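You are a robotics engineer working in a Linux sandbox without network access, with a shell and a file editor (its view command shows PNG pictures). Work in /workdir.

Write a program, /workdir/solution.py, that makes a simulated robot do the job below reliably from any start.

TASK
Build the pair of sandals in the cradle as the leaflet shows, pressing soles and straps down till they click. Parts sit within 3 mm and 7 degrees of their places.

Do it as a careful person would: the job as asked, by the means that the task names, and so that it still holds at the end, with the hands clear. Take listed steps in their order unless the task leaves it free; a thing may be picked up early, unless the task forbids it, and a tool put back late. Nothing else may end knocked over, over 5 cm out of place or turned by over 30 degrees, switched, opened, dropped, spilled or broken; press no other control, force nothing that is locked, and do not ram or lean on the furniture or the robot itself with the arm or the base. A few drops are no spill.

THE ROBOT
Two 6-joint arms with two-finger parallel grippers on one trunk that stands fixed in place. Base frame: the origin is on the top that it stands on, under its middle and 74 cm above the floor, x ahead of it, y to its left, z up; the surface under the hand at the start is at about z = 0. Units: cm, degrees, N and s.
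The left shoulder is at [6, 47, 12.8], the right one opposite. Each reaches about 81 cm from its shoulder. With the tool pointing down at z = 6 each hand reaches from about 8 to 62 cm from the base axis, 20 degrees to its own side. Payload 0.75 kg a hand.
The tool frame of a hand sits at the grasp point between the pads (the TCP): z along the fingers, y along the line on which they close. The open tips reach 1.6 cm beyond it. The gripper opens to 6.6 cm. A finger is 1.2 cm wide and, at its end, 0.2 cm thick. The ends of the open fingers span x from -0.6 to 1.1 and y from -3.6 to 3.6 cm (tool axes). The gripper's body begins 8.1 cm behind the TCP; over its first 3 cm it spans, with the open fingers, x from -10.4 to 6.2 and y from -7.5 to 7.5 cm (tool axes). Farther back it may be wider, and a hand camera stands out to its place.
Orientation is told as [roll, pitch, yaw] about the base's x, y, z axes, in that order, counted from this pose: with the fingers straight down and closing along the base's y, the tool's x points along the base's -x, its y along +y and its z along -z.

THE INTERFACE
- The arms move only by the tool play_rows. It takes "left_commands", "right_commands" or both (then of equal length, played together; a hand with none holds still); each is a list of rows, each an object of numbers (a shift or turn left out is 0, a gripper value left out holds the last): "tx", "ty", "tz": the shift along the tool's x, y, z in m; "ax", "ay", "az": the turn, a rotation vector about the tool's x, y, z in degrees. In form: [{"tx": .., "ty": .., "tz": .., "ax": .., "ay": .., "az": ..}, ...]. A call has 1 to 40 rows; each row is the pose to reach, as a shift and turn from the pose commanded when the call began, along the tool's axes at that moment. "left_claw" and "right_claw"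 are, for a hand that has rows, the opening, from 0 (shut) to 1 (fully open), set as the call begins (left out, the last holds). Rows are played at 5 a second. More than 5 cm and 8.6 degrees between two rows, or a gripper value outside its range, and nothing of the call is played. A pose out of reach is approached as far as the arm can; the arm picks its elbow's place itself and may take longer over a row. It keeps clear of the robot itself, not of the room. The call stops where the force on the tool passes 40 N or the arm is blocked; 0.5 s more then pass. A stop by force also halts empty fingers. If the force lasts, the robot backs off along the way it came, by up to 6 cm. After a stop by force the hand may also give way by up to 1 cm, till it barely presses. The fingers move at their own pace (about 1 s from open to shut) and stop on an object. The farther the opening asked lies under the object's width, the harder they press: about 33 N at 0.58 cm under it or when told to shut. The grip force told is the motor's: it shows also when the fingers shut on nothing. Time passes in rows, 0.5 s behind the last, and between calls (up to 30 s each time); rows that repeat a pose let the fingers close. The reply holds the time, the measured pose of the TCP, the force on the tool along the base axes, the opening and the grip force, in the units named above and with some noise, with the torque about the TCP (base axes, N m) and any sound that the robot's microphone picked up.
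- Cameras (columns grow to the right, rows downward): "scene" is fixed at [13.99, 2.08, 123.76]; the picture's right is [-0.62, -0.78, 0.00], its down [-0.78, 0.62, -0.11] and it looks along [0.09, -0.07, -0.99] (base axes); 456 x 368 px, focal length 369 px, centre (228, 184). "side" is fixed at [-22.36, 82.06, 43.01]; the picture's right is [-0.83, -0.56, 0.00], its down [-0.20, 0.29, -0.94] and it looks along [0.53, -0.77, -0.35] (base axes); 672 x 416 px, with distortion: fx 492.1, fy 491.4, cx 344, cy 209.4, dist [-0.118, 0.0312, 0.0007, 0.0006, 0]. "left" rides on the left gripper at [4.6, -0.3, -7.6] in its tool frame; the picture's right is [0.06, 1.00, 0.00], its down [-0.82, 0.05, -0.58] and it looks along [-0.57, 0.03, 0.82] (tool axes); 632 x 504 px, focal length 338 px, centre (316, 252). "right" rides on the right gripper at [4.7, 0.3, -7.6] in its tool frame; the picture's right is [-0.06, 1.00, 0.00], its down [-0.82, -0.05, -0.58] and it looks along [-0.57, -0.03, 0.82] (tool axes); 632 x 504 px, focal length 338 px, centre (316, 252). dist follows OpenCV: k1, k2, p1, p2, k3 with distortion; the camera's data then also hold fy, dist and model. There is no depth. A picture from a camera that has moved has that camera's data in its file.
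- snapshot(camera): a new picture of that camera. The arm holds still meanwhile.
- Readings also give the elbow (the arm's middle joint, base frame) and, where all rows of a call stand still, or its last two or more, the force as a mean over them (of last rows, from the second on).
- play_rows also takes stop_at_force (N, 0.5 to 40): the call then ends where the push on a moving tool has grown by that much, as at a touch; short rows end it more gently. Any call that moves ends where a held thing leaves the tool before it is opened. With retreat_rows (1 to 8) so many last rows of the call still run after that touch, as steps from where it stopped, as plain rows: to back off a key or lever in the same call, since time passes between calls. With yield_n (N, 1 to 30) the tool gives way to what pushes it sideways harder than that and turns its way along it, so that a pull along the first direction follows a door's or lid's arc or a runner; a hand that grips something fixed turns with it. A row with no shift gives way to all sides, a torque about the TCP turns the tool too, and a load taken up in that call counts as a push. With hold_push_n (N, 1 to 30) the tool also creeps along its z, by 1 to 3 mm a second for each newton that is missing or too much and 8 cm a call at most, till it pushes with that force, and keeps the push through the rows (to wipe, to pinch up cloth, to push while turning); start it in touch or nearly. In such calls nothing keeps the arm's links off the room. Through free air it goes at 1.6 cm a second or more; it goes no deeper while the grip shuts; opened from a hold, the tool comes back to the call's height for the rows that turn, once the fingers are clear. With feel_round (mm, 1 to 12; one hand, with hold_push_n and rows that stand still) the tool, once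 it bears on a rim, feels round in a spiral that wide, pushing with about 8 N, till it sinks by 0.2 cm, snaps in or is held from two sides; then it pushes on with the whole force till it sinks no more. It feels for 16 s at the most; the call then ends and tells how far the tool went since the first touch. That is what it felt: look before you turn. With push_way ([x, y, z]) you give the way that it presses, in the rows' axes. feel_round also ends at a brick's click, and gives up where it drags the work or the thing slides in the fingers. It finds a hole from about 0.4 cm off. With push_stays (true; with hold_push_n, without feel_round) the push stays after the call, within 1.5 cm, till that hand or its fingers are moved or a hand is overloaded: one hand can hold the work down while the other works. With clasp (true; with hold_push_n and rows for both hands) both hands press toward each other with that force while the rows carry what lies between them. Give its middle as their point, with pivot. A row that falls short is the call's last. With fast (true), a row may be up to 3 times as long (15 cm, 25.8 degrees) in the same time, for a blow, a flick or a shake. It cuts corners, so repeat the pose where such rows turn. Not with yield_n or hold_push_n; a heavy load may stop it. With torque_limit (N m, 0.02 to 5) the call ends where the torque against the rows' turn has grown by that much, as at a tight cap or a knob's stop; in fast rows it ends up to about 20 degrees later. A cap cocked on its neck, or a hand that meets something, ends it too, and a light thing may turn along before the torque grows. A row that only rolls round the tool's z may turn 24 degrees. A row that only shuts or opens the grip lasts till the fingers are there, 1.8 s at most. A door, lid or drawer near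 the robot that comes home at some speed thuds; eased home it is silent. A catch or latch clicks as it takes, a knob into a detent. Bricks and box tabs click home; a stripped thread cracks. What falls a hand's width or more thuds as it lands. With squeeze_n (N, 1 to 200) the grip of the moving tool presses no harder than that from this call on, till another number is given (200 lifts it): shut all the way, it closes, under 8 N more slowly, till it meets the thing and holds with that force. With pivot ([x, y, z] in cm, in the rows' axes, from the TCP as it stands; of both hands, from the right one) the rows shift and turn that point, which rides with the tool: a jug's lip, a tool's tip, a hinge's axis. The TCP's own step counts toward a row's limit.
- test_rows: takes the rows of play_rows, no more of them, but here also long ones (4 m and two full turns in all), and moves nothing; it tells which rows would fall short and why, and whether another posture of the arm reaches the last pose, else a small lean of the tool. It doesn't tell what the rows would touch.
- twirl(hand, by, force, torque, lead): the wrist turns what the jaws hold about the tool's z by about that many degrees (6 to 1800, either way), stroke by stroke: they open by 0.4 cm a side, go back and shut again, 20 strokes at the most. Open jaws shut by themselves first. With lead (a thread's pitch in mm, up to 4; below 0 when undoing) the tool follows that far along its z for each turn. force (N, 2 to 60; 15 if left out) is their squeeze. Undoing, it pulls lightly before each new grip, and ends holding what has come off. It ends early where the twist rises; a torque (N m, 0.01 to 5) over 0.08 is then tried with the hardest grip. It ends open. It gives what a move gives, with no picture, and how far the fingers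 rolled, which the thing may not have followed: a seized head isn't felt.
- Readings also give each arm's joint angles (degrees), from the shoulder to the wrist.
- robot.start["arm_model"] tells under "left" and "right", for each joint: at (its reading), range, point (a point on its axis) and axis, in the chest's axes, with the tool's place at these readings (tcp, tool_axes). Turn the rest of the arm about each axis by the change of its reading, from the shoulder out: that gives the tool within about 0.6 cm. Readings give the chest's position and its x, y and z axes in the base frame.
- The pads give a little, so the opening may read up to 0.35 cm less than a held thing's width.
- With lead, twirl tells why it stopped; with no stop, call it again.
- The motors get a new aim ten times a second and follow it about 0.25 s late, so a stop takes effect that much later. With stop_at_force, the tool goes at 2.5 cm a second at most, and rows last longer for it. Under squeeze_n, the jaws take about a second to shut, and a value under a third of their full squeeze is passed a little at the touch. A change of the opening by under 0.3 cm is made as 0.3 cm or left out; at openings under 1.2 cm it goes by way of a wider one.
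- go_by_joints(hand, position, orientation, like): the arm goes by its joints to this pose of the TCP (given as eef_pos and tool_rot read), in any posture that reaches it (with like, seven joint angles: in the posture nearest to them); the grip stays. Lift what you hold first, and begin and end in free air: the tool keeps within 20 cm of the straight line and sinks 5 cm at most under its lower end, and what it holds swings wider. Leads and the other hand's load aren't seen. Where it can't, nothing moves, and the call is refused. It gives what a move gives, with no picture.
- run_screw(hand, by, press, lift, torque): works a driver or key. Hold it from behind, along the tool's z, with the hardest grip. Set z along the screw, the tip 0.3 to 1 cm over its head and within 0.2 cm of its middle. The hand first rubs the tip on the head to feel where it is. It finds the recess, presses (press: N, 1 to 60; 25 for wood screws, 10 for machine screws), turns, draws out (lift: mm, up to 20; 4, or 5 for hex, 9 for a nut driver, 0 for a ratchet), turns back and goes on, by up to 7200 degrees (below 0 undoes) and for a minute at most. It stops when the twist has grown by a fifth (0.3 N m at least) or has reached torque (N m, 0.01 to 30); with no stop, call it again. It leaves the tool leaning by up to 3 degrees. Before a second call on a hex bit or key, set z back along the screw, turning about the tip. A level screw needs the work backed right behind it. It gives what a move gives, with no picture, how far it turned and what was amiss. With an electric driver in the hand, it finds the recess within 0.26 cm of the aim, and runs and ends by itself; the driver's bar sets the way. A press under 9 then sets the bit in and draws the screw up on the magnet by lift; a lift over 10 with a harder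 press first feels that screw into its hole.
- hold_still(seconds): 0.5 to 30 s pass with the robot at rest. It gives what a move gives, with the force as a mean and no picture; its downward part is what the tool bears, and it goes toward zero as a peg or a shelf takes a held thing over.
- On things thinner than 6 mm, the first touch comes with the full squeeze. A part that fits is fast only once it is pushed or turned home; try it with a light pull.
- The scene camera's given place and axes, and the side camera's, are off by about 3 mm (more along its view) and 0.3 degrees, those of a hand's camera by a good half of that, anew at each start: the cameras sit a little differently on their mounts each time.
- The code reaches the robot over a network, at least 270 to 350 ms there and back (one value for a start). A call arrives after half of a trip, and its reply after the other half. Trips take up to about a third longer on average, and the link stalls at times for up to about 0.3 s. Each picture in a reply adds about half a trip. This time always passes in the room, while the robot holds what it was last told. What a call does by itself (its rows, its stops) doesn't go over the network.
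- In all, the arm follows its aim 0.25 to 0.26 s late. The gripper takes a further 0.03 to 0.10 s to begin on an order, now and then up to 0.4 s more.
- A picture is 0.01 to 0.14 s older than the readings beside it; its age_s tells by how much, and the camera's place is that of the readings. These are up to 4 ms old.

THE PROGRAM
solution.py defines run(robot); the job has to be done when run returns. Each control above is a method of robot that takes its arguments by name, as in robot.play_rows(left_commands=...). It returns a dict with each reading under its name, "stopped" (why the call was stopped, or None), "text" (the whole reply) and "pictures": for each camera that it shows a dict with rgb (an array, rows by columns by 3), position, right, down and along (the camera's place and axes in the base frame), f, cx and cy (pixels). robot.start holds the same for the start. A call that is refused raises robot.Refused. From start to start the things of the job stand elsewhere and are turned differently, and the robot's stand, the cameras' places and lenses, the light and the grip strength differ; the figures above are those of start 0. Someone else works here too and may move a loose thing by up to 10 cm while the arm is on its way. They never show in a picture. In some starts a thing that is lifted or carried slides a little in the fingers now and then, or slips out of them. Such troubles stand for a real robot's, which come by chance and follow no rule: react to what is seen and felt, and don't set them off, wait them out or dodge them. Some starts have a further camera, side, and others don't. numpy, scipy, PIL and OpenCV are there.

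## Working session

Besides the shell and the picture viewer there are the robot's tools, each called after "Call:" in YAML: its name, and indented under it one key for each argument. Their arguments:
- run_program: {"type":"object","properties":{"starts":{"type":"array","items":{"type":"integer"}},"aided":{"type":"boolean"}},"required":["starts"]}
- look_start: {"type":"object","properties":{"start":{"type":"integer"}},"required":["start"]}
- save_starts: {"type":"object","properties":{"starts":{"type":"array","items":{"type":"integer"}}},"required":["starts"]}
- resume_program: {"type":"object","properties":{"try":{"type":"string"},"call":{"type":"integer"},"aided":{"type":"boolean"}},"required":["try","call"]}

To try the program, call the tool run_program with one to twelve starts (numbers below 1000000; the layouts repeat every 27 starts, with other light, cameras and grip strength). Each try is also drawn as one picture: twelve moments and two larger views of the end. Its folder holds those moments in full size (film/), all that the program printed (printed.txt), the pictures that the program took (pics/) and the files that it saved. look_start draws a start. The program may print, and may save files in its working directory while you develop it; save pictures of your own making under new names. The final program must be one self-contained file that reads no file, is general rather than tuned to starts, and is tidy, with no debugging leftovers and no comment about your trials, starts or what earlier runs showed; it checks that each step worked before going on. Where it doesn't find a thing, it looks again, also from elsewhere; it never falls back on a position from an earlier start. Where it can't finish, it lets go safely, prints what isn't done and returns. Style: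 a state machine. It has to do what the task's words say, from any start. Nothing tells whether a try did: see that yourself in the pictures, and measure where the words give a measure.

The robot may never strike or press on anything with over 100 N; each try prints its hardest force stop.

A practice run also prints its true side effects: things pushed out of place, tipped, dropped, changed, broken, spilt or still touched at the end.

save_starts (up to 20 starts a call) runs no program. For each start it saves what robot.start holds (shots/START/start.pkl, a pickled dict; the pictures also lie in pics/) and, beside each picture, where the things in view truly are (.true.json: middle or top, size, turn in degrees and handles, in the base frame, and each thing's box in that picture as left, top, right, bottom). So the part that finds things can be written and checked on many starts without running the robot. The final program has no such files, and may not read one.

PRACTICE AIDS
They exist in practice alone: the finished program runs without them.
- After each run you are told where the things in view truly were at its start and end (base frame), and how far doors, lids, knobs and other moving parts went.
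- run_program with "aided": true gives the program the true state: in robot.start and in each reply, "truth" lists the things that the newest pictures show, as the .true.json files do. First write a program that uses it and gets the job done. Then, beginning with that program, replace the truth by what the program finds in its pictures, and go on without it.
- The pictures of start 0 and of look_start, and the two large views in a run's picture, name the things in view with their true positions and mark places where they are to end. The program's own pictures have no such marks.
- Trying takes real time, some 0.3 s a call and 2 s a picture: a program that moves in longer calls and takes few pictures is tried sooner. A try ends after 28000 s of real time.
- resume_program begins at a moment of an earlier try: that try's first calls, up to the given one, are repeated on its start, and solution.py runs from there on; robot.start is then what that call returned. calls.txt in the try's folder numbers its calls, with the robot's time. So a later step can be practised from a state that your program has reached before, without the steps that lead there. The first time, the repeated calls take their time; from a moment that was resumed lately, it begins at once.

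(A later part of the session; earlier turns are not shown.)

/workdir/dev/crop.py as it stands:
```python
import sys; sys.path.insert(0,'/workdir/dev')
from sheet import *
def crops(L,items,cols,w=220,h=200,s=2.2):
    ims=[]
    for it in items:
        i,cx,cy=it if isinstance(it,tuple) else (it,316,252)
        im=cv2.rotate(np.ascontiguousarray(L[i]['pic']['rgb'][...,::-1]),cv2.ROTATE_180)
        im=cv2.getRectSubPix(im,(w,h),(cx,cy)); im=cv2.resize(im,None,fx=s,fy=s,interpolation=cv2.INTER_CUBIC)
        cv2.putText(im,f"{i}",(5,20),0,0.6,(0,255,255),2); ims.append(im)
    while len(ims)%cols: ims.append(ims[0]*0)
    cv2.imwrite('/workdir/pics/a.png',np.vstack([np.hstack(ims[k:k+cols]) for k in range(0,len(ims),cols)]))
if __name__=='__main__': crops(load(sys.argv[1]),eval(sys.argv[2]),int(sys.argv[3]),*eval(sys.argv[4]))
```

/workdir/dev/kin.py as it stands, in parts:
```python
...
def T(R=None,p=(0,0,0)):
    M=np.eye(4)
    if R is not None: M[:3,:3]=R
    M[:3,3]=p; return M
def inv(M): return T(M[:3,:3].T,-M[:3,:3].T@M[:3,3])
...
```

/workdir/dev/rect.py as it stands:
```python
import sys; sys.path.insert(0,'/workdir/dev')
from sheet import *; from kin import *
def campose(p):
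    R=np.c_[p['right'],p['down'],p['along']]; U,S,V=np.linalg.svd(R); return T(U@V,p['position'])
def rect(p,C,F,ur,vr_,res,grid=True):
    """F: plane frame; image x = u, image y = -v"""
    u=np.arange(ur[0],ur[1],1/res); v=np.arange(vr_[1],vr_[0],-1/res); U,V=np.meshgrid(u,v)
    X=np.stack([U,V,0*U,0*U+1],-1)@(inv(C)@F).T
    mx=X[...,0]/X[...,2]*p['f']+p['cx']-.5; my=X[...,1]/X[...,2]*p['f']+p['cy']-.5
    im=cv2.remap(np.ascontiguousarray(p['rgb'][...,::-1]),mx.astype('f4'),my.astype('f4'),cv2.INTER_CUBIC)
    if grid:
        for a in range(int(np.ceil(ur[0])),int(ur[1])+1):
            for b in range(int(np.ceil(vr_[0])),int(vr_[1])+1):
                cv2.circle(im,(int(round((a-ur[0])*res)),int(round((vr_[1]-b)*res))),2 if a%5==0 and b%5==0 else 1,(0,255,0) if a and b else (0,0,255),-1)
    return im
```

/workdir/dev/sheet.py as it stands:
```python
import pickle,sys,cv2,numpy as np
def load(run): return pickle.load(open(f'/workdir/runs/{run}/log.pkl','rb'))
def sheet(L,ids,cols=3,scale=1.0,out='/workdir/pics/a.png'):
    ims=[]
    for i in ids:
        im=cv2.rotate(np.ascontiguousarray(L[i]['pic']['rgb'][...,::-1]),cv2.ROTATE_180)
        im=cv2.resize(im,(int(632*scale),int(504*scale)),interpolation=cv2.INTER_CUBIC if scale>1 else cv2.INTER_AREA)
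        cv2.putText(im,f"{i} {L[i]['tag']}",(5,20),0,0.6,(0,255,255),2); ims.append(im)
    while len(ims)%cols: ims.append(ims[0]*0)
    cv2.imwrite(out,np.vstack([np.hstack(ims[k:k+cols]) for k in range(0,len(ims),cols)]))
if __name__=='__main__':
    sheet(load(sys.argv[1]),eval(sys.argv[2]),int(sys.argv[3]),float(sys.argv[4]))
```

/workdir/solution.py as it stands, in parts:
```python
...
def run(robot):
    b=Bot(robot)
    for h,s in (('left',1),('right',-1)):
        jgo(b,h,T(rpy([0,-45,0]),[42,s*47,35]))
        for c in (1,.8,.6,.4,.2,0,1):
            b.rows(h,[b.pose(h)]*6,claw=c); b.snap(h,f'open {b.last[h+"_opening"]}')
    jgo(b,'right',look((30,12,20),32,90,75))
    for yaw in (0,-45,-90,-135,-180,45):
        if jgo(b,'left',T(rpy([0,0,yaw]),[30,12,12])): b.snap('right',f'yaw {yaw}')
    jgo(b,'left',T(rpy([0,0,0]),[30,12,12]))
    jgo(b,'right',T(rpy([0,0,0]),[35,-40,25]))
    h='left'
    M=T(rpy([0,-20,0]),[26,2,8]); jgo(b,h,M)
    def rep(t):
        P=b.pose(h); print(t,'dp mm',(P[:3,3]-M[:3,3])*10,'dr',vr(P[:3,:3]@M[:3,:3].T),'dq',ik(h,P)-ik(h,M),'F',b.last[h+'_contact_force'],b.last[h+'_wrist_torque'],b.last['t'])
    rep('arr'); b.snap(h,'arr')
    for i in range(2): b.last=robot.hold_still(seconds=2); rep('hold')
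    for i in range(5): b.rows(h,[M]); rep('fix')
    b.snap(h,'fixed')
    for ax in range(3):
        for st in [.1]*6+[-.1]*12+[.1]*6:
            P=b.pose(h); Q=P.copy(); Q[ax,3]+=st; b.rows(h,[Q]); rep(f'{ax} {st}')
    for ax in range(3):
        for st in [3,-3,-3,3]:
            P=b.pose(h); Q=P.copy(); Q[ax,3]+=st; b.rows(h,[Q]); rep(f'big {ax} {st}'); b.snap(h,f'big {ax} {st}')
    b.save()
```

View /workdir/pics/a.png

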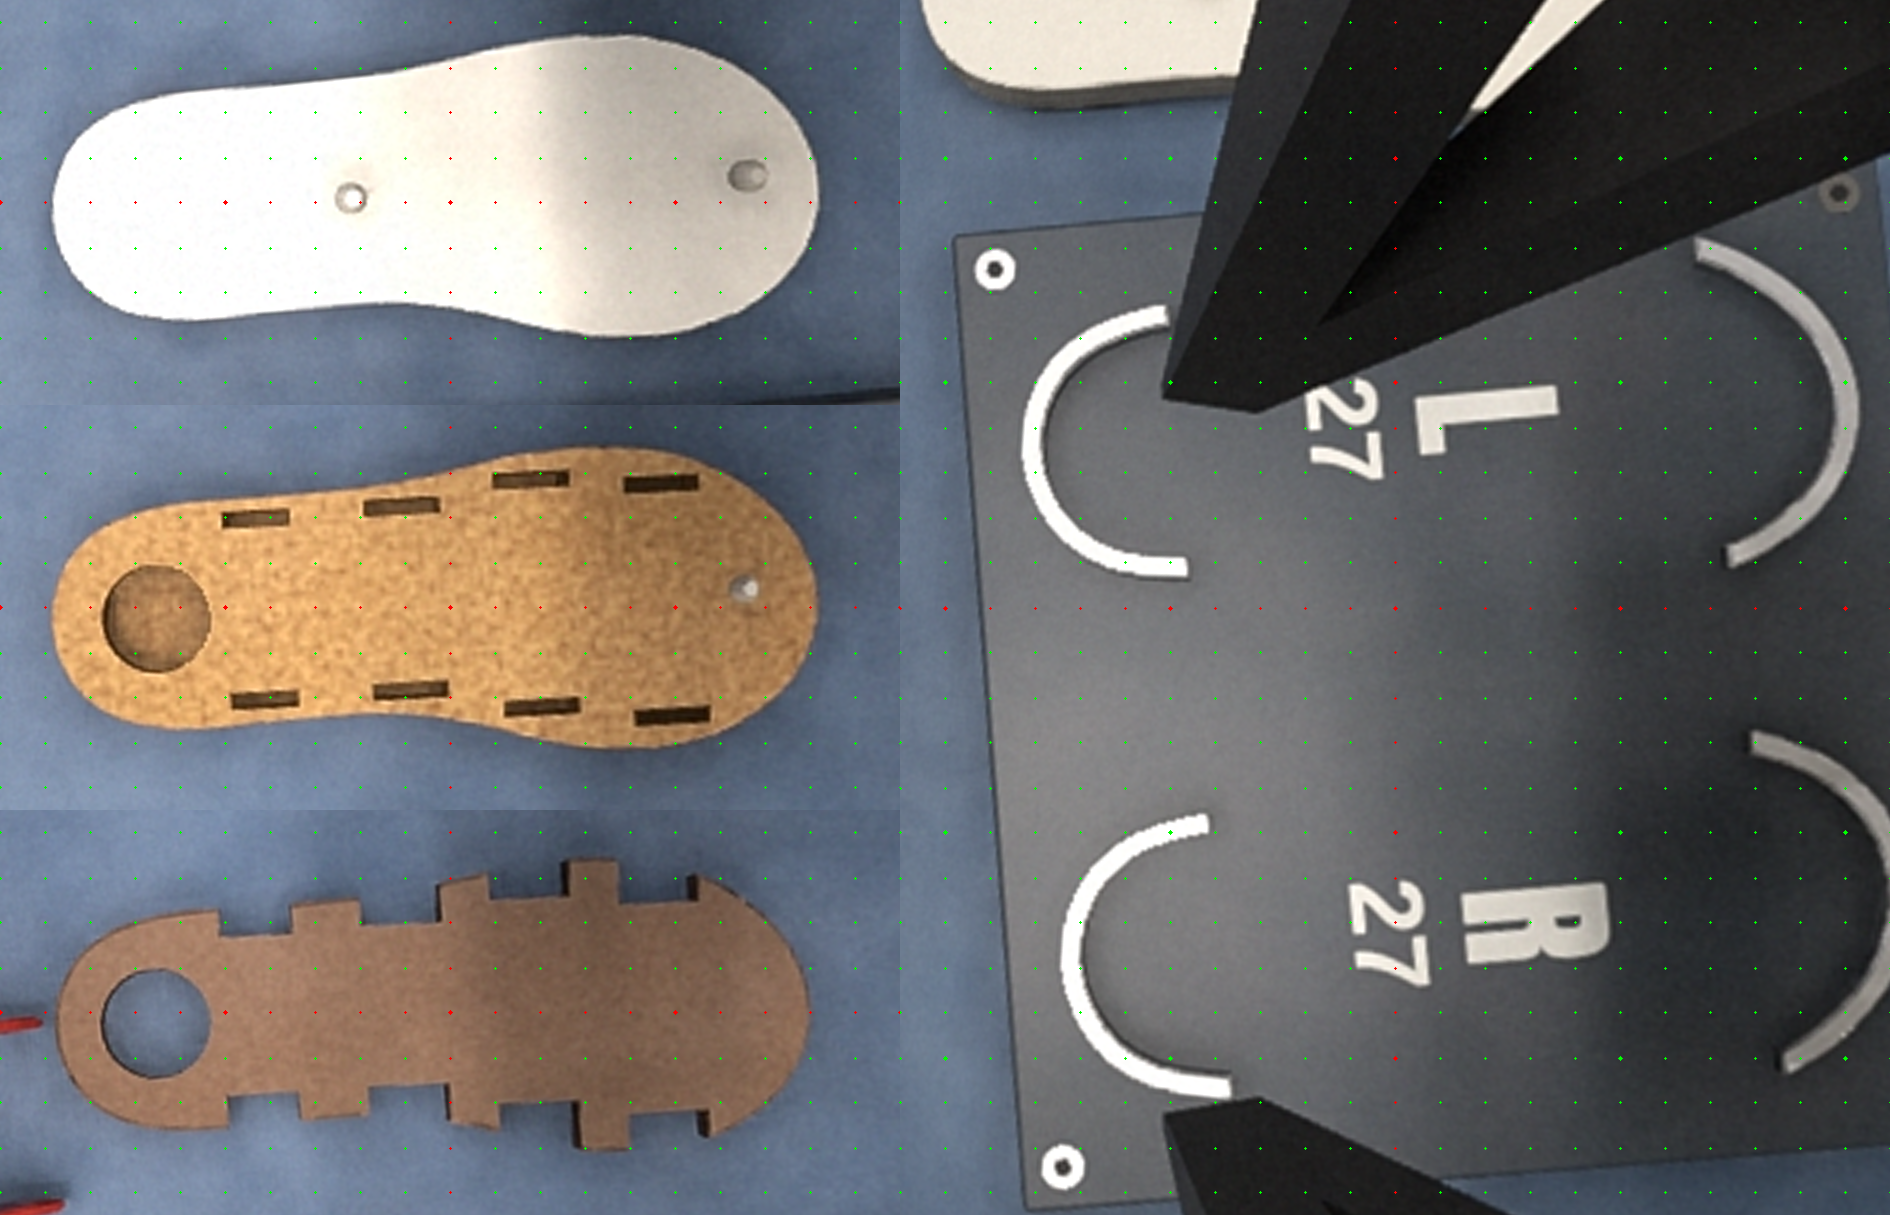

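```bash
cd /workdir; cat > dev/eng.py <<'E'
import numpy as np, cv2
from kin import *
from scipy.interpolate import CubicSpline
def unit(v): return v/np.maximum(np.linalg.norm(v,axis=-1,keepdims=True),1e-12)
def put(M,P): return np.asarray(P,float)@M[:3,:3].T+M[:3,3]
def circle(x,y,r,n=20):
    a=np.arange(n)*2*np.pi/n; return np.c_[x+r*np.cos(a),y+r*np.sin(a)]
def box(x0,x1,y0,y1): return np.array([[x0,y0],[x1,y0],[x1,y1],[x0,y1]],float)
def at(ring,w): return np.c_[ring,np.broadcast_to(w,len(ring))]
def ccw(r):
    return r if np.sum(r[:,0]*np.roll(r[:,1],-1)-r[:,1]*np.roll(r[:,0],-1))>0 else r[::-1]
class Shape:
    def __init__(s,name): s.name=name; s.seg=[]; s.raw=[]
    def loft(s,rings,paint,frame=np.eye(4),hole=False,foot=True,walls=True,skip=None):
        rings=np.array(rings,float); r=rings[0]
        if (np.sum(r[:,0]*np.roll(r[:,1],-1)-r[:,1]*np.roll(r[:,0],-1))>0)==hole: rings=rings[:,::-1]
        nxt=np.roll(rings,-1,1); n=rings.shape[1]
        wall=unit(np.cross((nxt-rings)[:-1]+(nxt-rings)[1:],rings[1:]-rings[:-1]))
        up=np.tile([0,0,1.],(n,1)); faces=[-up,*wall,up]; R=frame[:3,:3]
        def add(a,b,n1,n2,kind): s.seg.append((put(frame,a),put(frame,b),n1@R.T,n2@R.T,np.full(len(a),paint),np.full(len(a),kind)))
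        for k in range(0 if foot else 1,len(rings)): add(rings[k],nxt[k],faces[k+1],faces[k],(2 if hole else 0)+(k==0))
        if walls:
            for k in range(len(rings)-1): add(rings[k],rings[k+1],wall[k],np.roll(wall[k],1,0),4)
    def mark(s,ring,z,paint):
        r=at(ring,z); up=np.tile([0,0,1.],(len(r),1)); s.seg.append((r,np.roll(r,-1,0),up,up,np.full(len(r),paint),np.full(len(r),5)))
    def solid(s,rings,lo,hi,paint,frame=np.eye(4)): s.raw.append((rings,lo,hi,paint,frame))
    def prism(s,ring,lo,hi,paint,frame=np.eye(4),holes=(),**k):
        s.loft([at(ring,lo),at(ring,hi)],paint,frame,**k)
        for h in holes: s.loft([at(h,lo),at(h,hi)],paint,frame,hole=True,walls=False)
        s.solid([ring,*holes],np.min(lo),np.max(hi),paint,frame)
    def done(s,step=.3,like=None):
        A,B,N1,N2,paint,kind=[np.concatenate(x) for x in zip(*s.seg)]
        if like is None:
            ln=np.linalg.norm(B-A,axis=1); n=np.where(ln<.08,0,np.maximum(1,np.round(ln/step))).astype(int)
            i=np.repeat(np.arange(len(A)),n); t=np.concatenate([(np.arange(k)+.5)/k for k in n if k])
            s.solids=[]
            for rings,lo,hi,pt,frame in s.raw:
                a=rings[0].min(0)-.05; b=rings[0].max(0)+.05; m=np.zeros(np.ceil((b-a)*40).astype(int)[::-1]+1,np.uint8)
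                cv2.fillPoly(m,[np.round(((r-a)*40)*16).astype(np.int32) for r in rings],1,shift=4)
                m=cv2.erode(m,np.ones((3,3),np.uint8))
                s.solids.append((inv(frame),np.r_[a,lo],np.r_[b,hi],m,pt))
        else: i,t=like.i,like.t
        s.i,s.t=i,t; s.P=A[i]+(B-A)[i]*t[:,None]; s.D=unit(B-A)[i]; s.N1=N1[i]; s.N2=N2[i]; s.paint=paint[i]; s.kind=kind[i]
        return s
    def cast(s,o,P):
        """fraction of the way from o to each P at which the body is first met (inf: not)"""
        best=np.full(len(P),np.inf)
        for Fi,a,b,m,pt in s.solids:
            oo=put(Fi,o); d=put(Fi,P)-oo; d[np.abs(d)<1e-9]=1e-9
            t0=(a-oo)/d; t1=(b-oo)/d; lo=np.maximum(np.minimum(t0,t1).max(1),0); hi=np.minimum(np.maximum(t0,t1).min(1),1)
            k=np.flatnonzero(hi>lo)
            if not len(k): continue
            n=int(np.clip(((hi-lo)[k]*np.linalg.norm(d[k,:2],axis=1)).max()/.12,3,48))
            t=lo[k,None]+(hi-lo)[k,None]*np.linspace(0,1,n)
            ix=np.rint((oo[:2]+t[...,None]*d[k,None,:2]-a[:2])*40).astype(int)
            hit=m[ix[...,1].clip(0,m.shape[0]-1),ix[...,0].clip(0,m.shape[1]-1)]>0
            best[k]=np.minimum(best[k],np.where(hit,t,np.inf).min(1))
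        return best
class View:
    def __init__(s,p,C=None):
        s.rgb=p['rgb']; s.f=p['f']; s.c=np.array([p['cx'],p['cy']])-.5
        R=np.c_[p['right'],p['down'],p['along']]; U,S,V=np.linalg.svd(R); s.C0=T(U@V,p['position']); s.C=s.C0.copy() if C is None else C
        s.img=cv2.GaussianBlur(s.rgb.astype('f4'),(0,0),.6); s.blocked=np.zeros(s.rgb.shape[:2],bool)
    def px(s,X): return X[...,:2]/np.maximum(X[...,2:],.1)*s.f+s.c
    def edges(s,shape,M,others):
        """samples of shape (at M in the camera's frame) that can be seen"""
        o=inv(M)[:3,3]; v=unit(o-shape.P); d1=(v*shape.N1).sum(1); d2=(v*shape.N2).sum(1)
        sil=d1*d2<0; crease=(d1>0)&(d2>0)&(((shape.N1*shape.N2).sum(1)<.6)|(shape.kind==5))
        X=put(M,shape.P); u=s.px(X); H,W=s.blocked.shape
        ok=(sil|crease)&(X[:,2]>2)&(u[:,0]>4)&(u[:,0]<W-5)&(u[:,1]>4)&(u[:,1]<H-5)
        k=np.flatnonzero(ok); k=k[~s.blocked[u[k,1].astype(int),u[k,0].astype(int)]]
        Q=put(M,shape.P[k]+.04*unit(shape.N1[k]+shape.N2[k])+.05*v[k]); free=np.ones(len(k),bool)
        for sh,N in others:
            Ni=inv(N); free&=np.isinf(sh.cast(Ni[:3,3],put(Ni,Q)))
        k=k[free]; t=s.px(put(M,shape.P[k]+.05*shape.D[k]))-u[k]; ln=np.linalg.norm(t,axis=1)
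        good=ln>.3*.05*s.f/X[k,2]; k=k[good]; t=unit(t[good]); n=np.c_[t[:,1],-t[:,0]]
        out=s.px(put(M,shape.P[k]+.05*unit(shape.N1[k]+shape.N2[k])))-u[k]
        n*=np.where((n*out).sum(1)<0,-1,1)[:,None]
        return k,u[k],n,sil[k],np.minimum(np.abs(d1),np.abs(d2))[k]
    def profile(s,u,n,L,img=None):
        d=np.arange(-L-1,L+1.01,.5); t=np.c_[-n[:,1],n[:,0]]; acc=0
        for e in (-1,0,1):
            p=(u[:,None]+e*t[:,None]+d[None,:,None]*n[:,None]).astype('f4'); acc=acc+cv2.remap(s.img if img is None else img,p[...,0],p[...,1],cv2.INTER_LINEAR,borderMode=cv2.BORDER_REPLICATE)
        return d,acc/3
    def peaks(s,u,n,L,K=3,floor=5):
        d,p=s.profile(u,n,L); g=p[:,2:]-p[:,:-2]; d=d[1:-1]; m=g.mean(2,keepdims=True)
        g=np.sqrt(m[...,0]**2+2*((g-m)**2).mean(2)*2)
        a,b,c=g[:,:-2],g[:,1:-1],g[:,2:]; top=(b>a)&(b>=c)&(b>floor)&(b>.25*g.max(1,keepdims=True))
        pos=d[1:-1]+.25*(a-c)/np.minimum(a-2*b+c,-1e-6)
        o=np.argsort(np.where(top,-b,0),1)[:,:K]; r=np.arange(len(u))[:,None]
        return np.where(top[r,o],pos[r,o],np.nan),b[r,o]
def draw(v,items,scale=2,occl=None):
    im=cv2.resize(np.ascontiguousarray(v.rgb[...,::-1]),None,fx=scale,fy=scale,interpolation=cv2.INTER_CUBIC)
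    Ci=inv(v.C); oth=[(sh,Ci@M) for sh,M in (occl or items)]
    for sh,M in items:
        k,u,n,sil,_=v.edges(sh,Ci@M,oth)
        for p,q in zip(u,sil): cv2.circle(im,tuple(np.round(((p+.5)*scale-.5)*8).astype(int)),8,(0,255,0) if q else (255,0,255),-1,cv2.LINE_AA,3)
    return im
E
cat > dev/mod.py <<'E'
from eng import *
WHITE,CORK,BROWN,BLUE,YELLOW,ORANGE,RED,PLATE,STEEL,WOOD=range(10)
def outline(p,n=120):
    c=np.array(p['outline']); c=np.r_[c,c[:1]]; t=np.arange(len(c))
    return CubicSpline(t,c,bc_type='periodic')(np.arange(n)*(len(c)-1)/n)
def normals(r):
    t=unit(np.roll(r,-1,0)-np.roll(r,1,0)); return np.c_[t[:,1],-t[:,0]]
def peg(s,x,y,z,r,h1,h2,r2,m):
    s.loft([at(circle(x,m*y,r,10),z),at(circle(x,m*y,r,10),z+h1),at(circle(x,m*y,r2,10),z+h2)],STEEL); s.solid([circle(x,m*y,r,10)],z,z+h2,STEEL)
def outsole(p,m):
    s=Shape('outsole'); h=p['h'][0]; s.prism(outline(p)*[1,m],0,h,WHITE)
    for x,y in np.reshape(p['opegs'],(2,2)): peg(s,x,y,h,*p['opeg'],m)
    return s
def midsole(p,m):
    s=Shape('midsole'); h=p['h'][1]; o=outline(p)*[1,m]; s.loft([at(o,0),at(o,h)],CORK); s.solid([o],0,h,CORK)
    for x,y,half,ln in np.reshape(p['slots'],(4,4)):
        for e in (-1,1): s.mark(box(x-ln/2,x+ln/2,m*y+e*half-p['slotw'][0]/2,m*y+e*half+p['slotw'][0]/2),h,CORK)
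    x,y,r=p['pocket']; s.mark(circle(x,m*y,r,28),h,CORK); peg(s,*p['mpegxy'],h,*p['mpeg'],m)
    return s
def footbed(p,m):
    s=Shape('footbed'); o=outline(p,240); o=o-normals(o)*p['inset'][0]
    N=np.reshape(p['notch'],(4,4)); ring=[]
    i=np.argmin(o[:,0]); o=np.roll(o,-i,0); j=np.argmax(o[:,0]); lo=o[:j+1]; hi=np.r_[o[j:],o[:1]][::-1]
    def side(c,e):
        pts=[]; x0=c[0,0]
        def run(a,b,n,f=lambda t:t): x=a+(b-a)*f(np.linspace(0,1,n)); return np.c_[x,np.interp(x,c[:,0],c[:,1])]
        for k,(x,y,half,ln) in enumerate(N):
            pts.append(run(x0,x-ln/2,14,lambda t:1-np.cos(t*np.pi/2)) if k==0 else run(x0,x-ln/2,4)); pts.append([[x-ln/2,y+e*half],[x+ln/2,y+e*half]]); x0=x+ln/2
        pts.append(run(x0,c[-1,0],14,lambda t:np.sin(t*np.pi/2))); return np.concatenate(pts)
    ring=np.r_[side(lo,-1),side(hi,1)[::-1][1:-1]]
    x,y,r=p['hole']; s.prism(ring*[1,m],0,p['h'][2],BROWN,holes=[circle(x,m*y,r,28)])
    return s
def cushion(p):
    s=Shape('cushion'); r,h,r0,h0,r1,h1=p['cush']
    s.loft([at(circle(0,0,a,24),z) for a,z in ((r0,0),(r,h0),(r,h-h1),(r1,h))],BLUE); s.solid([circle(0,0,r)],0,h,BLUE); return s
YZX=T(np.array([[0,0,1],[1,0,0],[0,1,0.]]))
def strap(p,name,paint):
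    s=Shape(name); half,th,w,tipz,tipt,tipw=p[name][:6]; c=np.reshape(p[name+'c'],(-1,2))
    c=np.r_[[[half,p[name][6]]],c,[[0,p[name][7]]]]; c=np.r_[c,c[-2::-1]*[-1,1]]
    sp=CubicSpline(np.arange(len(c)),c); t=np.linspace(0,len(c)-1,41); c=sp(t); d=unit(sp(t,1)); d[0]=[0,1]; d[-1]=[0,-1]; n=np.c_[d[:,1],-d[:,0]]
    c=np.r_[[[half,0],[half,tipz]],c,[[-half,tipz],[-half,0]]]; n=np.r_[[[1,0]]*2,n,[[-1,0]]*2]
    t=np.r_[tipt,th,np.full(41,p[name][8]),th,tipt]/2; t[[2,-3]]=th/2; x=np.r_[tipw,np.full(43,w),tipw]/2
    ring=np.r_[c+n*t[:,None],(c-n*t[:,None])[::-1]]; x=np.r_[x,x[::-1]]
    s.prism(ring,-x,x,paint,YZX); return s
def heel(p):
    s=Shape('heel'); half,th,w,tipz,tipt,tipw,H,z0,z1,lt,back,zt=p['heel']
    for e in (-1,1):
        y=np.array([tipt,th,th,-th,-th,-tipt])/2+e*half; z=[0,tipz,H,H,tipz,0]; x=np.array([tipw,w,w,w,w,tipw])/2
        s.prism(np.c_[y,z],-x,x,RED,YZX)
    c=np.r_[[[-w/2,half]],np.reshape(p['heelc'],(-1,2)),[[back,0]]]; c=np.r_[c,c[-2::-1]*[1,-1]]
    sp=CubicSpline(np.arange(len(c)),c); t=np.linspace(0,len(c)-1,33); c=sp(t); d=unit(sp(t,1)); n=np.c_[d[:,1],-d[:,0]]
    s.prism(np.r_[c+n*lt/2,(c-n*lt/2)[::-1]],z0,z1,RED); return s
def cradle(p):
    s=Shape('cradle'); a,b,h,sx,sy,r,ri=p['plate']; s.prism(box(-a,a,-b,b),0,h,PLATE)
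    for i in (-1,1):
        for j in (-1,1): s.mark(circle(i*sx,j*sy,r,12),h+.03,STEEL)
    o=outline(p,960); n=normals(o); g,th,wh=p['wall']; ends=p['ends']
    for m in (1,-1):
        S=seat(p,m)
        for e0,e1 in (ends[:2],ends[2:]):
            t=np.linspace(e0,e1,20)*960; f=lambda A:np.c_[[np.interp(t,np.arange(960),A[:,k],period=960) for k in (0,1)]].T
            ring=np.r_[f(o+n*(g+th)),f(o+n*g)[::-1]]*[1,m]
            s.prism(put(S,at(ring,0))[:,:2],h,h+wh,STEEL,foot=False,walls=False)
    return s
def seat(p,m): x,y,a=p['seat']; return T(Rz(m*a),[x,m*y,p['plate'][2]])
def rack(p,m):
    s=Shape('rack'); a,b,h,sl,sw=p['rack']; s.prism(box(-a,a,-b,b),0,h,WOOD)
    for y in p['rslots']: s.mark(box(-sl/2,sl/2,m*y-sw/2,m*y+sw/2),h,WOOD)
    x0,x1,y,w,hh,fh=p['post']; s.prism(box(x0,x1,m*y-w,m*y+w),0,hh,WOOD); s.prism(box(x1,-a,m*y-w,m*y+w),0,fh,WOOD)
    return s
MAKE={'outsole+':lambda p:outsole(p,1),'outsole-':lambda p:outsole(p,-1),'midsole+':lambda p:midsole(p,1),'midsole-':lambda p:midsole(p,-1),
 'footbed+':lambda p:footbed(p,1),'footbed-':lambda p:footbed(p,-1),'cushion':cushion,'toe':lambda p:strap(p,'toe',YELLOW),'middle':lambda p:strap(p,'middle',ORANGE),
 'ankle':lambda p:strap(p,'ankle',RED),'heel':heel,'cradle':cradle,'rack+':lambda p:rack(p,1),'rack-':lambda p:rack(p,-1)}
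E
cat > dev/init.py <<'E'
import sys; sys.path.insert(0,'/workdir/dev')
from rect import *; from mod import *; import json
L=load('004_start0'); p=L[7]['pic']
im=rect(p,campose(p),T(Rz(-3),(25,8.5,.8)),(-10,10),(-4.5,4.5),45,False)
m=(im[...,2]>150).astype(np.uint8); c=max(cv2.findContours(m,0,1)[0],key=len)[:,0].astype(float)
def tr(q,c0): q=(np.array(q,float)-c0)*[1,-1]/45*1.008; return q@Rz(-2.8)[:2,:2].T
o=tr(c,(435,186)); off=(o.min(0)+o.max(0))/2; o-=off; print(off,o.max(0))
o=ccw(o); o=np.roll(o,-np.argmin(o[:,0]+.3*np.abs(o[:,1])),0)
from scipy.ndimage import gaussian_filter1d
o=gaussian_filter1d(o,6,axis=0,mode='wrap'); s=np.r_[0,np.cumsum(np.linalg.norm(np.diff(np.r_[o,o[:1]],axis=0),axis=1))]
t=np.arange(26)/26*s[-1]; O=np.c_[np.interp(t,s[:-1],o[:,0]),np.interp(t,s[:-1],o[:,1])]
f=lambda q,c0=(435,597.5): tr(q,c0)-off
top=f([(256,518),(401,506),(531,480),(661,484)]); bot=f([(264,700),(411,690),(542,707),(672,716)])
sl=np.c_[(top+bot)/2,(top-bot)[:,1]/2,[1.5,1.7,1.7,1.7]]; print(sl)
no=sl.copy(); no[:,2]-=.25
P=dict(outline=O,h=[.8,1.3,.7],opegs=(tr([(351,198),(745,176)],(435,186))-off).ravel(),opeg=[.35,.5,.8,.2],slots=sl.ravel(),slotw=[.39],pocket=[*f((157,618)),1.19],
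 mpegxy=f((743,589)),mpeg=[.3,.25,.5,.15],inset=[.05],notch=no.ravel(),hole=[*f((157,618)),1.22],cush=[1.15,1.6,1.0,.25,1.05,.12],
 toe=[2.6,.3,1.6,.3,.12,1.4,1.7,3.8,.3],toec=[2.58,2.4,2.3,3.15,1.35,3.65],middle=[2.55,.3,1.6,.3,.12,1.4,1.9,4.6,.3],middlec=[2.53,2.9,2.2,3.85,1.3,4.43],
 ankle=[2.05,.3,1.6,.3,.12,1.4,1.9,5.6,.3],anklec=[2.2,3.3,2.05,4.6,1.25,5.38],heel=[2.03,.3,1.4,.3,.12,1.2,5.2,3.9,5.1,.3,-4.35,0],heelc=[-1.9,1.95,-3.1,1.6,-4.0,.9],
 plate=[10.3,10.9,1.0,9.45,10.05,.45,.2],wall=[.1,.42,.4],ends=[-.1,.1,.405,.585],seat=[0,5.7,0],
 rack=[1.5,15,1.3,1.7,.38],rslots=[-13.3,-9.5,-6,-2,1,5,8,13.3],post=[-4.5,-3.7,3,.6,3.6,.5])
json.dump({k:np.asarray(v).tolist() for k,v in P.items()},open('/workdir/dev/par0.json','w'))
p=L[14]['pic']; a=rect(p,campose(p),T(Rz(90),(42,25,1.3)),(-18,18),(-3,6),45)
p=L[45]['pic']; b=rect(p,campose(p),T(Rz(90),(42,25,1.3)),(-18,18),(-3,6),45)
p=L[46]['pic']; c=rect(p,campose(p),T(Rz(90),(42,25,1.3)),(-18,18),(-3,6),45)
cv2.imwrite('/workdir/pics/a.png',np.vstack([a,b,c]))
E
python3 dev/init.py
```

```text
[-0.02869439 -0.17623037] [8.57965568 3.37902611]
[[-3.89920937  0.110429    2.04034337  1.5       ]
 [-0.6206772   0.19677655  2.06381086  1.7       ]
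 [ 2.30395696  0.15465856  2.54538302  1.7       ]
 [ 5.2053679  -0.13301814  2.60131616  1.7       ]]
```

View /workdir/pics/a.png

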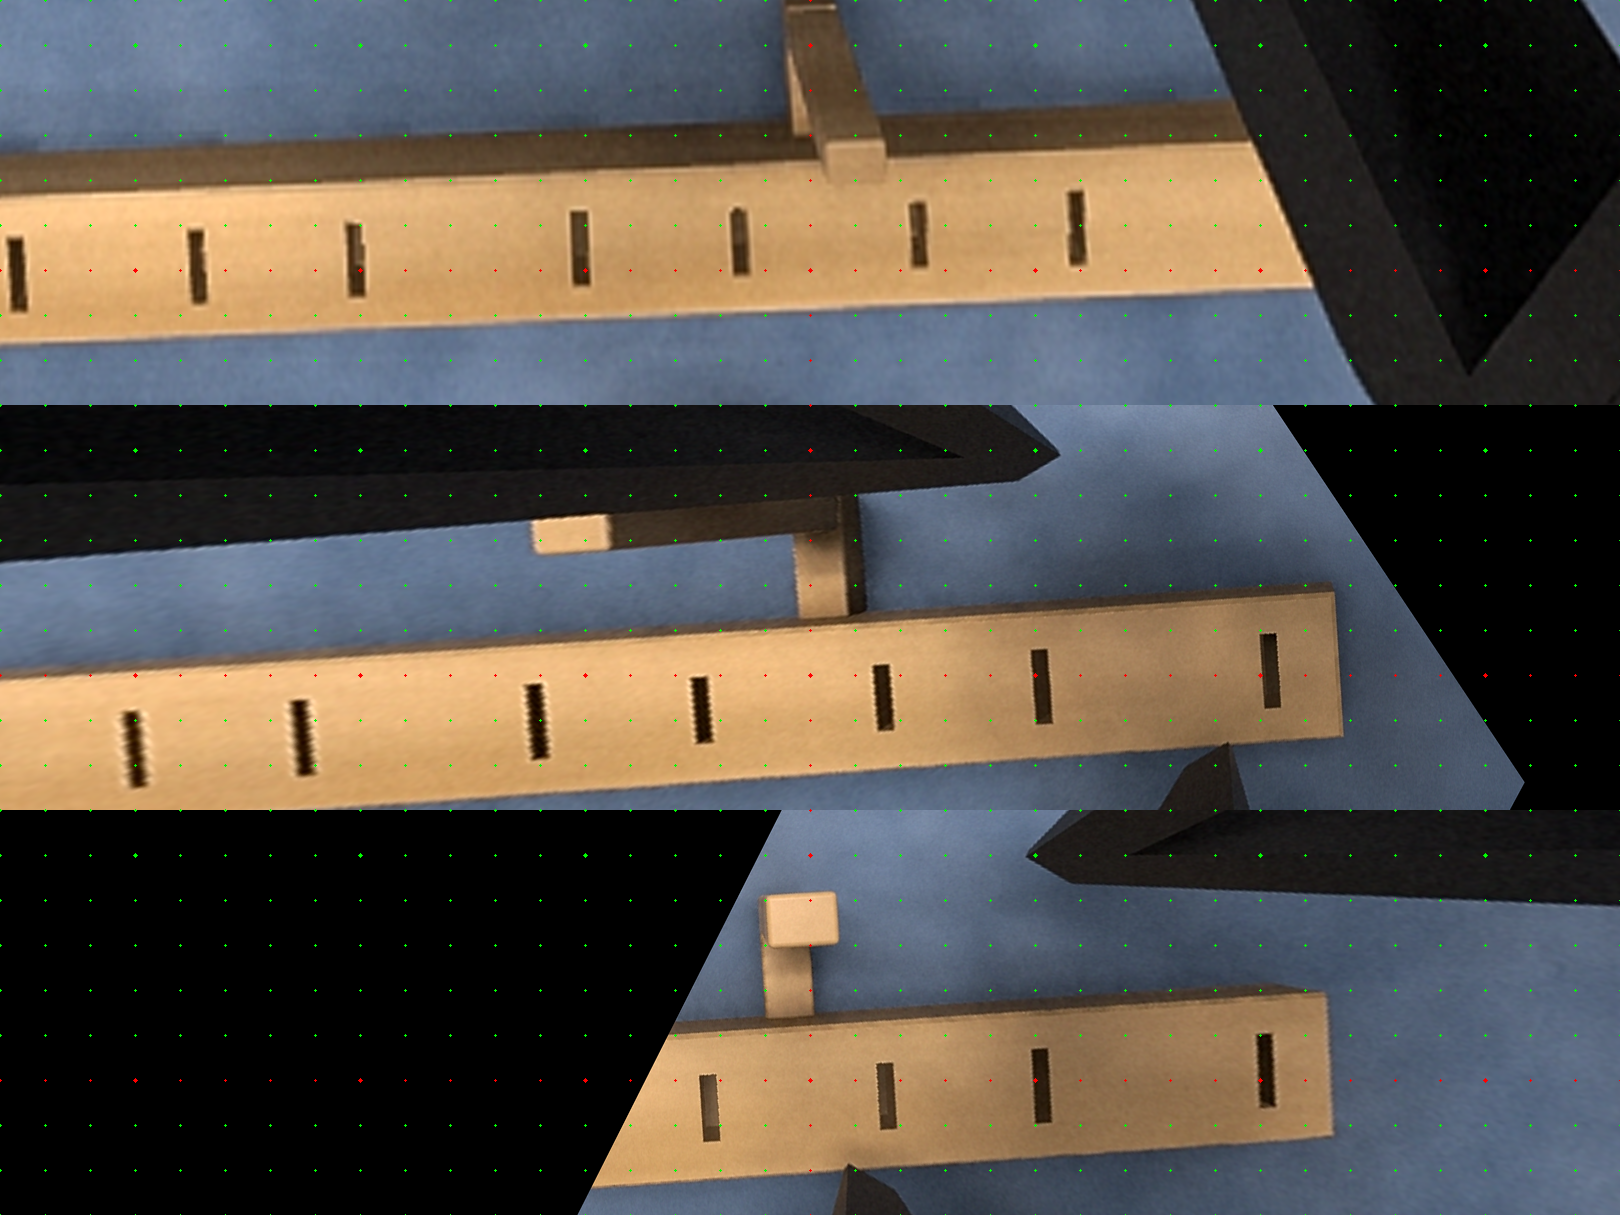

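```bash
cd /workdir; cat > dev/fing.py <<'E'
import sys; sys.path.insert(0,'/workdir/dev')
from rect import *; from mod import *
np.set_printoptions(precision=3,suppress=True,linewidth=200)
L=load('005_start0')
for h,ids in (('left',range(6)),('right',range(7,13))):
  for i in ids:
    e=L[i]; p=e['pic']; r=e['read']; X=inv(T(rpy(r[h+'_tool_rot']),r[h+'_eef_pos']))@campose(p)
    g=p['rgb'].mean(2); m=(g<65).astype(np.uint8); m[:60]=0
    cs=[c for c in cv2.findContours(m,cv2.RETR_EXTERNAL,1)[0] if len(c)>300]
    if i in (0,7): print(h,X)
    if h=='left':
      print(e['tag'])
      for c in cs: print('  ',' '.join(f'{a},{b}' for a,b in cv2.approxPolyDP(c,1.3,True)[:,0]))
E
python3 dev/fing.py; python3 dev/crop.py 005_start0 "[(14,305,290),(16,285,300),(18,290,300)]" 3 "(200,220,3.1)"
```

```text
left [[ 0.061 -0.817 -0.574  4.664]
 [ 0.998  0.05   0.035 -0.298]
 [-0.    -0.575  0.818 -7.476]
 [ 0.     0.     0.     1.   ]]
open 6.6
   422,184 415,214 495,462 512,503 631,503 631,402 597,434 572,384 557,361 489,274 491,272 561,329 631,336 631,251 427,184
   201,171 184,173 0,212 0,308 49,307 118,259 120,260 38,349 21,372 0,407 0,503 72,503 88,484 205,203
open 5.3
   401,183 395,213 469,479 479,503 631,503 631,256 613,256 418,187
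   223,172 217,172 0,224 0,322 8,314 17,311 93,309 127,281 130,281 72,348 51,378 39,400 0,348 0,503 111,503 116,497 130,470 226,204
open 4.01
   380,182 375,214 435,470 446,503 631,503 631,252 574,254 549,243 391,184
   244,173 42,227 0,222 0,503 149,503 158,487 167,462 245,212 247,192
open 2.58
   357,180 353,213 401,471 410,503 631,503 631,251 526,251 525,250 528,249
   269,175 255,177 89,229 0,220 0,503 189,503 201,471 270,205
open 1.29
   335,179 332,209 369,472 376,503 631,503 631,287 623,276 602,258 580,249 568,247 491,248 344,181
   291,176 285,176 132,230 48,222 25,227 11,234 0,243 0,503 226,502 235,470 290,209
open 0.0
   0,428 0,503 267,503 274,471 310,240 313,255 331,471 336,503 631,503 631,474 567,382 574,359 574,325 567,297 550,267 532,251 516,245 445,245 314,177 180,232 128,226 109,226 101,228 86,237 79,243 64,263 50,296 45,321 45,343 51,364
right [[-0.059 -0.817 -0.573  4.616]
 [ 0.998 -0.048 -0.034  0.331]
 [ 0.    -0.574  0.819 -7.599]
 [ 0.     0.     0.     1.   ]]
```

View /workdir/pics/a.png

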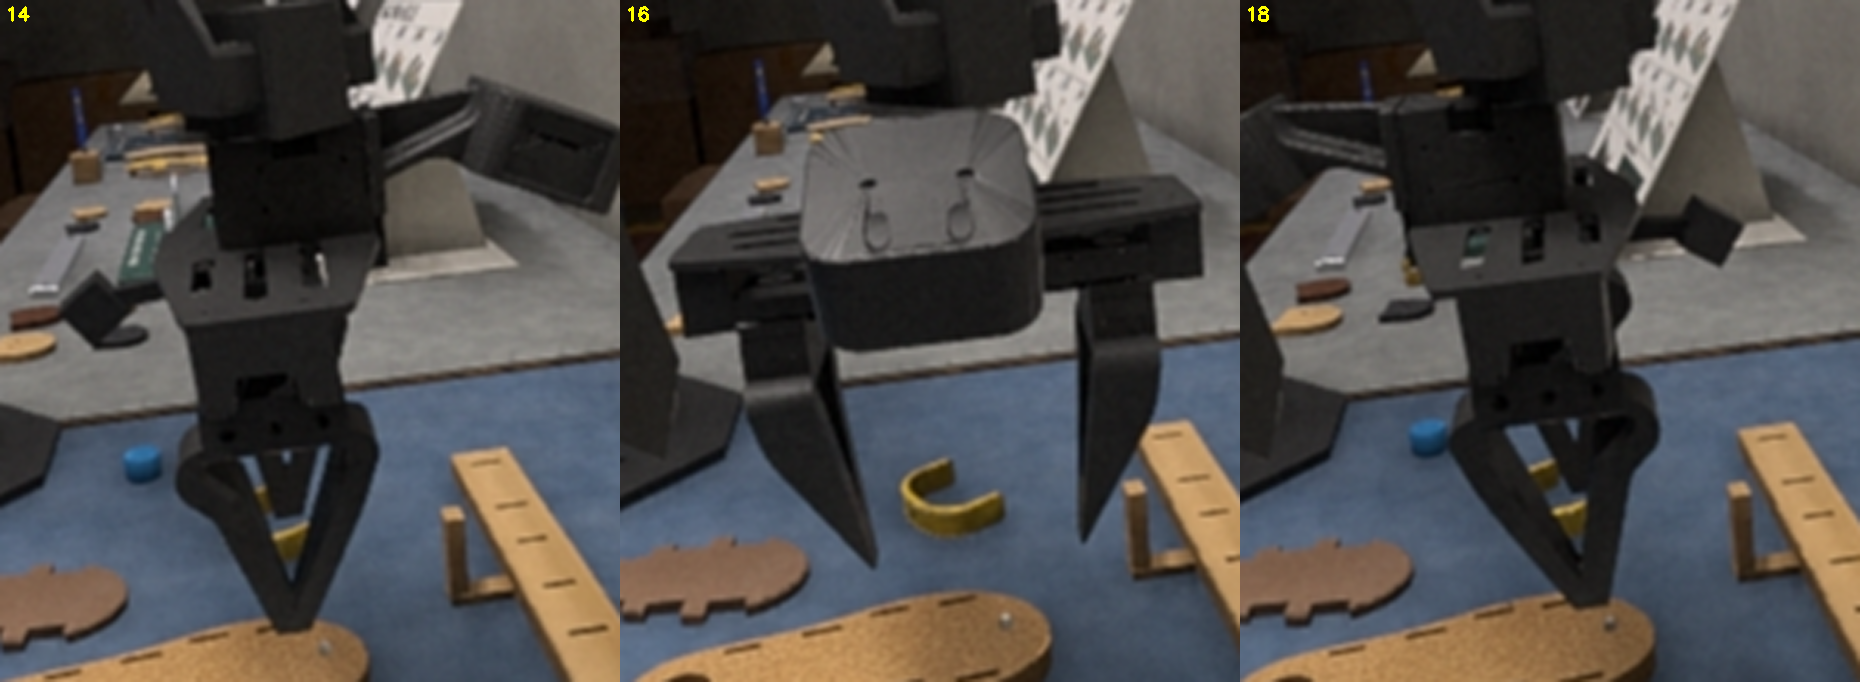

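```bash
cd /workdir; cat > dev/fing2.py <<'E'
import sys; sys.path.insert(0,'/workdir/dev')
from rect import *; from mod import *
from scipy.optimize import least_squares
np.set_printoptions(precision=3,suppress=True,linewidth=200)
L=load('005_start0'); data=[]
def prep(p,r,h,key):
    X=inv(T(rpy(r[h+'_tool_rot']),r[h+'_eef_pos']))@campose(p); v=View(p); return dict(v=v,X=X,op=r[h+'_opening'],key=key)
for h,ids in (('left',range(5)),('right',range(7,12))):
  for i in ids: data.append(prep(L[i]['pic'],L[i]['read'],h,(0,h)))
for s in range(1,27):
  d=pickle.load(open(f'shots/{s}/start.pkl','rb'))
  for h in ('left','right'): data.append(prep(d['pictures'][h],d,h,(s,h)))
keys=sorted(set(d['key'] for d in data))
# near tip, far tip, far base (inner face), near base (outer face)
g0=np.array([.5,0,1.6,-.4,0,1.6,-2.3,.5,-3.5,2.2,1.7,-2.2])
def segs(g,op):
    V=g.reshape(4,3); out=[]
    for e in (1,-1):
        W=(V+[0,op/2,0])*[1,e,1]
        for a,b,t in ((0,1,np.linspace(.2,.8,8)),(1,2,np.linspace(.04,.85,25)),(0,3,np.linspace(.04,.6,18))):
            out.append((W[a]+(W[b]-W[a])*t[:,None],np.tile(unit(W[b]-W[a]),(len(t),1))))
    return [np.concatenate(x) for x in zip(*out)]
def mount(d,x): j=keys.index(d['key']); e=x[12+6*j:18+6*j]; return d['X']@T(rv(e[3:]),e[:3])
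x=np.r_[g0,np.zeros(6*len(keys))]
# init by corners
from scipy.sparse import lil_matrix
pts={0:[(422,184),(401,183),(380,182),(357,180),(335,179)],1:[(415,214),(395,213),(375,214),(353,213),(332,209)],2:[(497,468),(466,469),(435,470),(401,471),(369,472)]}
for k,P in pts.items():
    r=least_squares(lambda w:np.concatenate([d['v'].px(put(inv(d['X']),w+[0,d['op']/2,0]))-p for d,p in zip(data,P)]),g0[3*k:3*k+3]); x[3*k:3*k+3]=r.x; print(k,r.x,r.cost)
def ld(w):
    out=[]
    for d,p in zip(data,[(631,251),(613,256),(549,243),(526,251),(491,248)]):
        a,b=d['v'].px(put(inv(d['X']),np.array([x[:3],[w[0],w[1],-2.2]])+[0,d['op']/2,0])); t=unit(b-a); out.append((p-a)@[t[1],-t[0]])
    return out
r=least_squares(ld,[2.2,1.7]); x[9:11]=r.x; print(r.x,r.cost)
for Ls in (12,8,4,2,2):
    obs=[]
    for d in data:
        P,D=segs(x[:12],d['op']); Ci=inv(mount(d,x)); v=d['v']; u=v.px(put(Ci,P)); t=unit(v.px(put(Ci,P+.05*D))-u); n=np.c_[t[:,1],-t[:,0]]
        pos,st=v.peaks(u,n,Ls,1,12); ok=np.isfinite(pos[:,0])&(u[:,0]>15)&(u[:,0]<617)&(u[:,1]<490)
        obs.append((np.flatnonzero(ok),(u+n*pos)[ok],n[ok]))
    def res(x):
        out=[]
        for d,(k,q,n) in zip(data,obs):
            P,_=segs(x[:12],d['op']); out.append(((d['v'].px(put(inv(mount(d,x)),P[k]))-q)*n).sum(1))
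        return np.r_[np.concatenate(out),(x[12:].reshape(-1,6)/[.1,.1,.1,.12,.12,.12]).ravel()*.7,(x[[8,11]]-[-3.5,-2.2])*20]
    m=len(res(x)); S=lil_matrix((m,len(x))); S[:,:12]=1; a=0
    for d,o in zip(data,obs): j=keys.index(d['key']); S[a:a+len(o[0]),12+6*j:18+6*j]=1; a+=len(o[0])
    for j in range(6*len(keys)): S[a+j,12+j]=1
    r=least_squares(res,x,jac_sparsity=S,loss='soft_l1',f_scale=.5,max_nfev=15,x_scale='jac'); x=r.x; print(Ls,np.median(np.abs(r.fun)),x[:12])
E=x[12:].reshape(-1,6); print(E.mean(0),E.std(0),E[:2])
for h in('left','right'):
  A=np.array([mount(d,x)[:3,3] for d in data[10:] if d['key'][1]==h]); B=np.array([d['X'][:3,3] for d in data[10:] if d['key'][1]==h]); print(A.mean(0),A.std(0),B.mean(0),B.std(0))
E
python3 dev/fing2.py
```

```text
0 [ 0.63  -0.104  2.138] 0.1618873744363213
1 [-0.385 -0.107  2.045] 3.4919146844244406
2 [-2.833  0.602 -4.376] 21.304842545575294
[1.569 1.725] 3.853507363703849
12 0.3363374353577857 [ 0.633  0.038  2.077 -0.31  -0.031  1.82  -2.74   0.662 -4.505  1.548  1.774 -2.228]
8 0.1878691283295758 [ 0.636  0.059  2.058 -0.309 -0.018  1.84  -2.72   0.668 -4.593  1.529  1.835 -2.239]
4 0.11671271990399623 [ 0.711  0.042  1.95  -0.276 -0.005  1.823 -2.288  0.559 -3.718  1.509  2.014 -2.211]
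2 0.09775467457383469 [ 0.773  0.031  1.867 -0.231 -0.004  1.776 -2.145  0.535 -3.48   1.521  2.072 -2.201]
2 0.09514586699297939 [ 0.782  0.03   1.856 -0.223 -0.004  1.77  -2.146  0.537 -3.5    1.526  2.069 -2.2  ]
[-0.006 -0.006 -0.002 -0.002 -0.009  0.056] [0.121 0.178 0.21  0.054 0.183 0.254] [[ 0.098  0.109 -0.331 -0.033  0.208  0.025]
 [ 0.023 -0.     0.343 -0.109 -0.301  0.243]]
[ 4.643 -0.292 -7.57 ] [0.113 0.129 0.233] [ 4.637 -0.259 -7.514] [0.076 0.066 0.021]
[ 4.667  0.302 -7.563] [0.148 0.093 0.237] [ 4.661  0.286 -7.625] [0.039 0.063 0.015]
```

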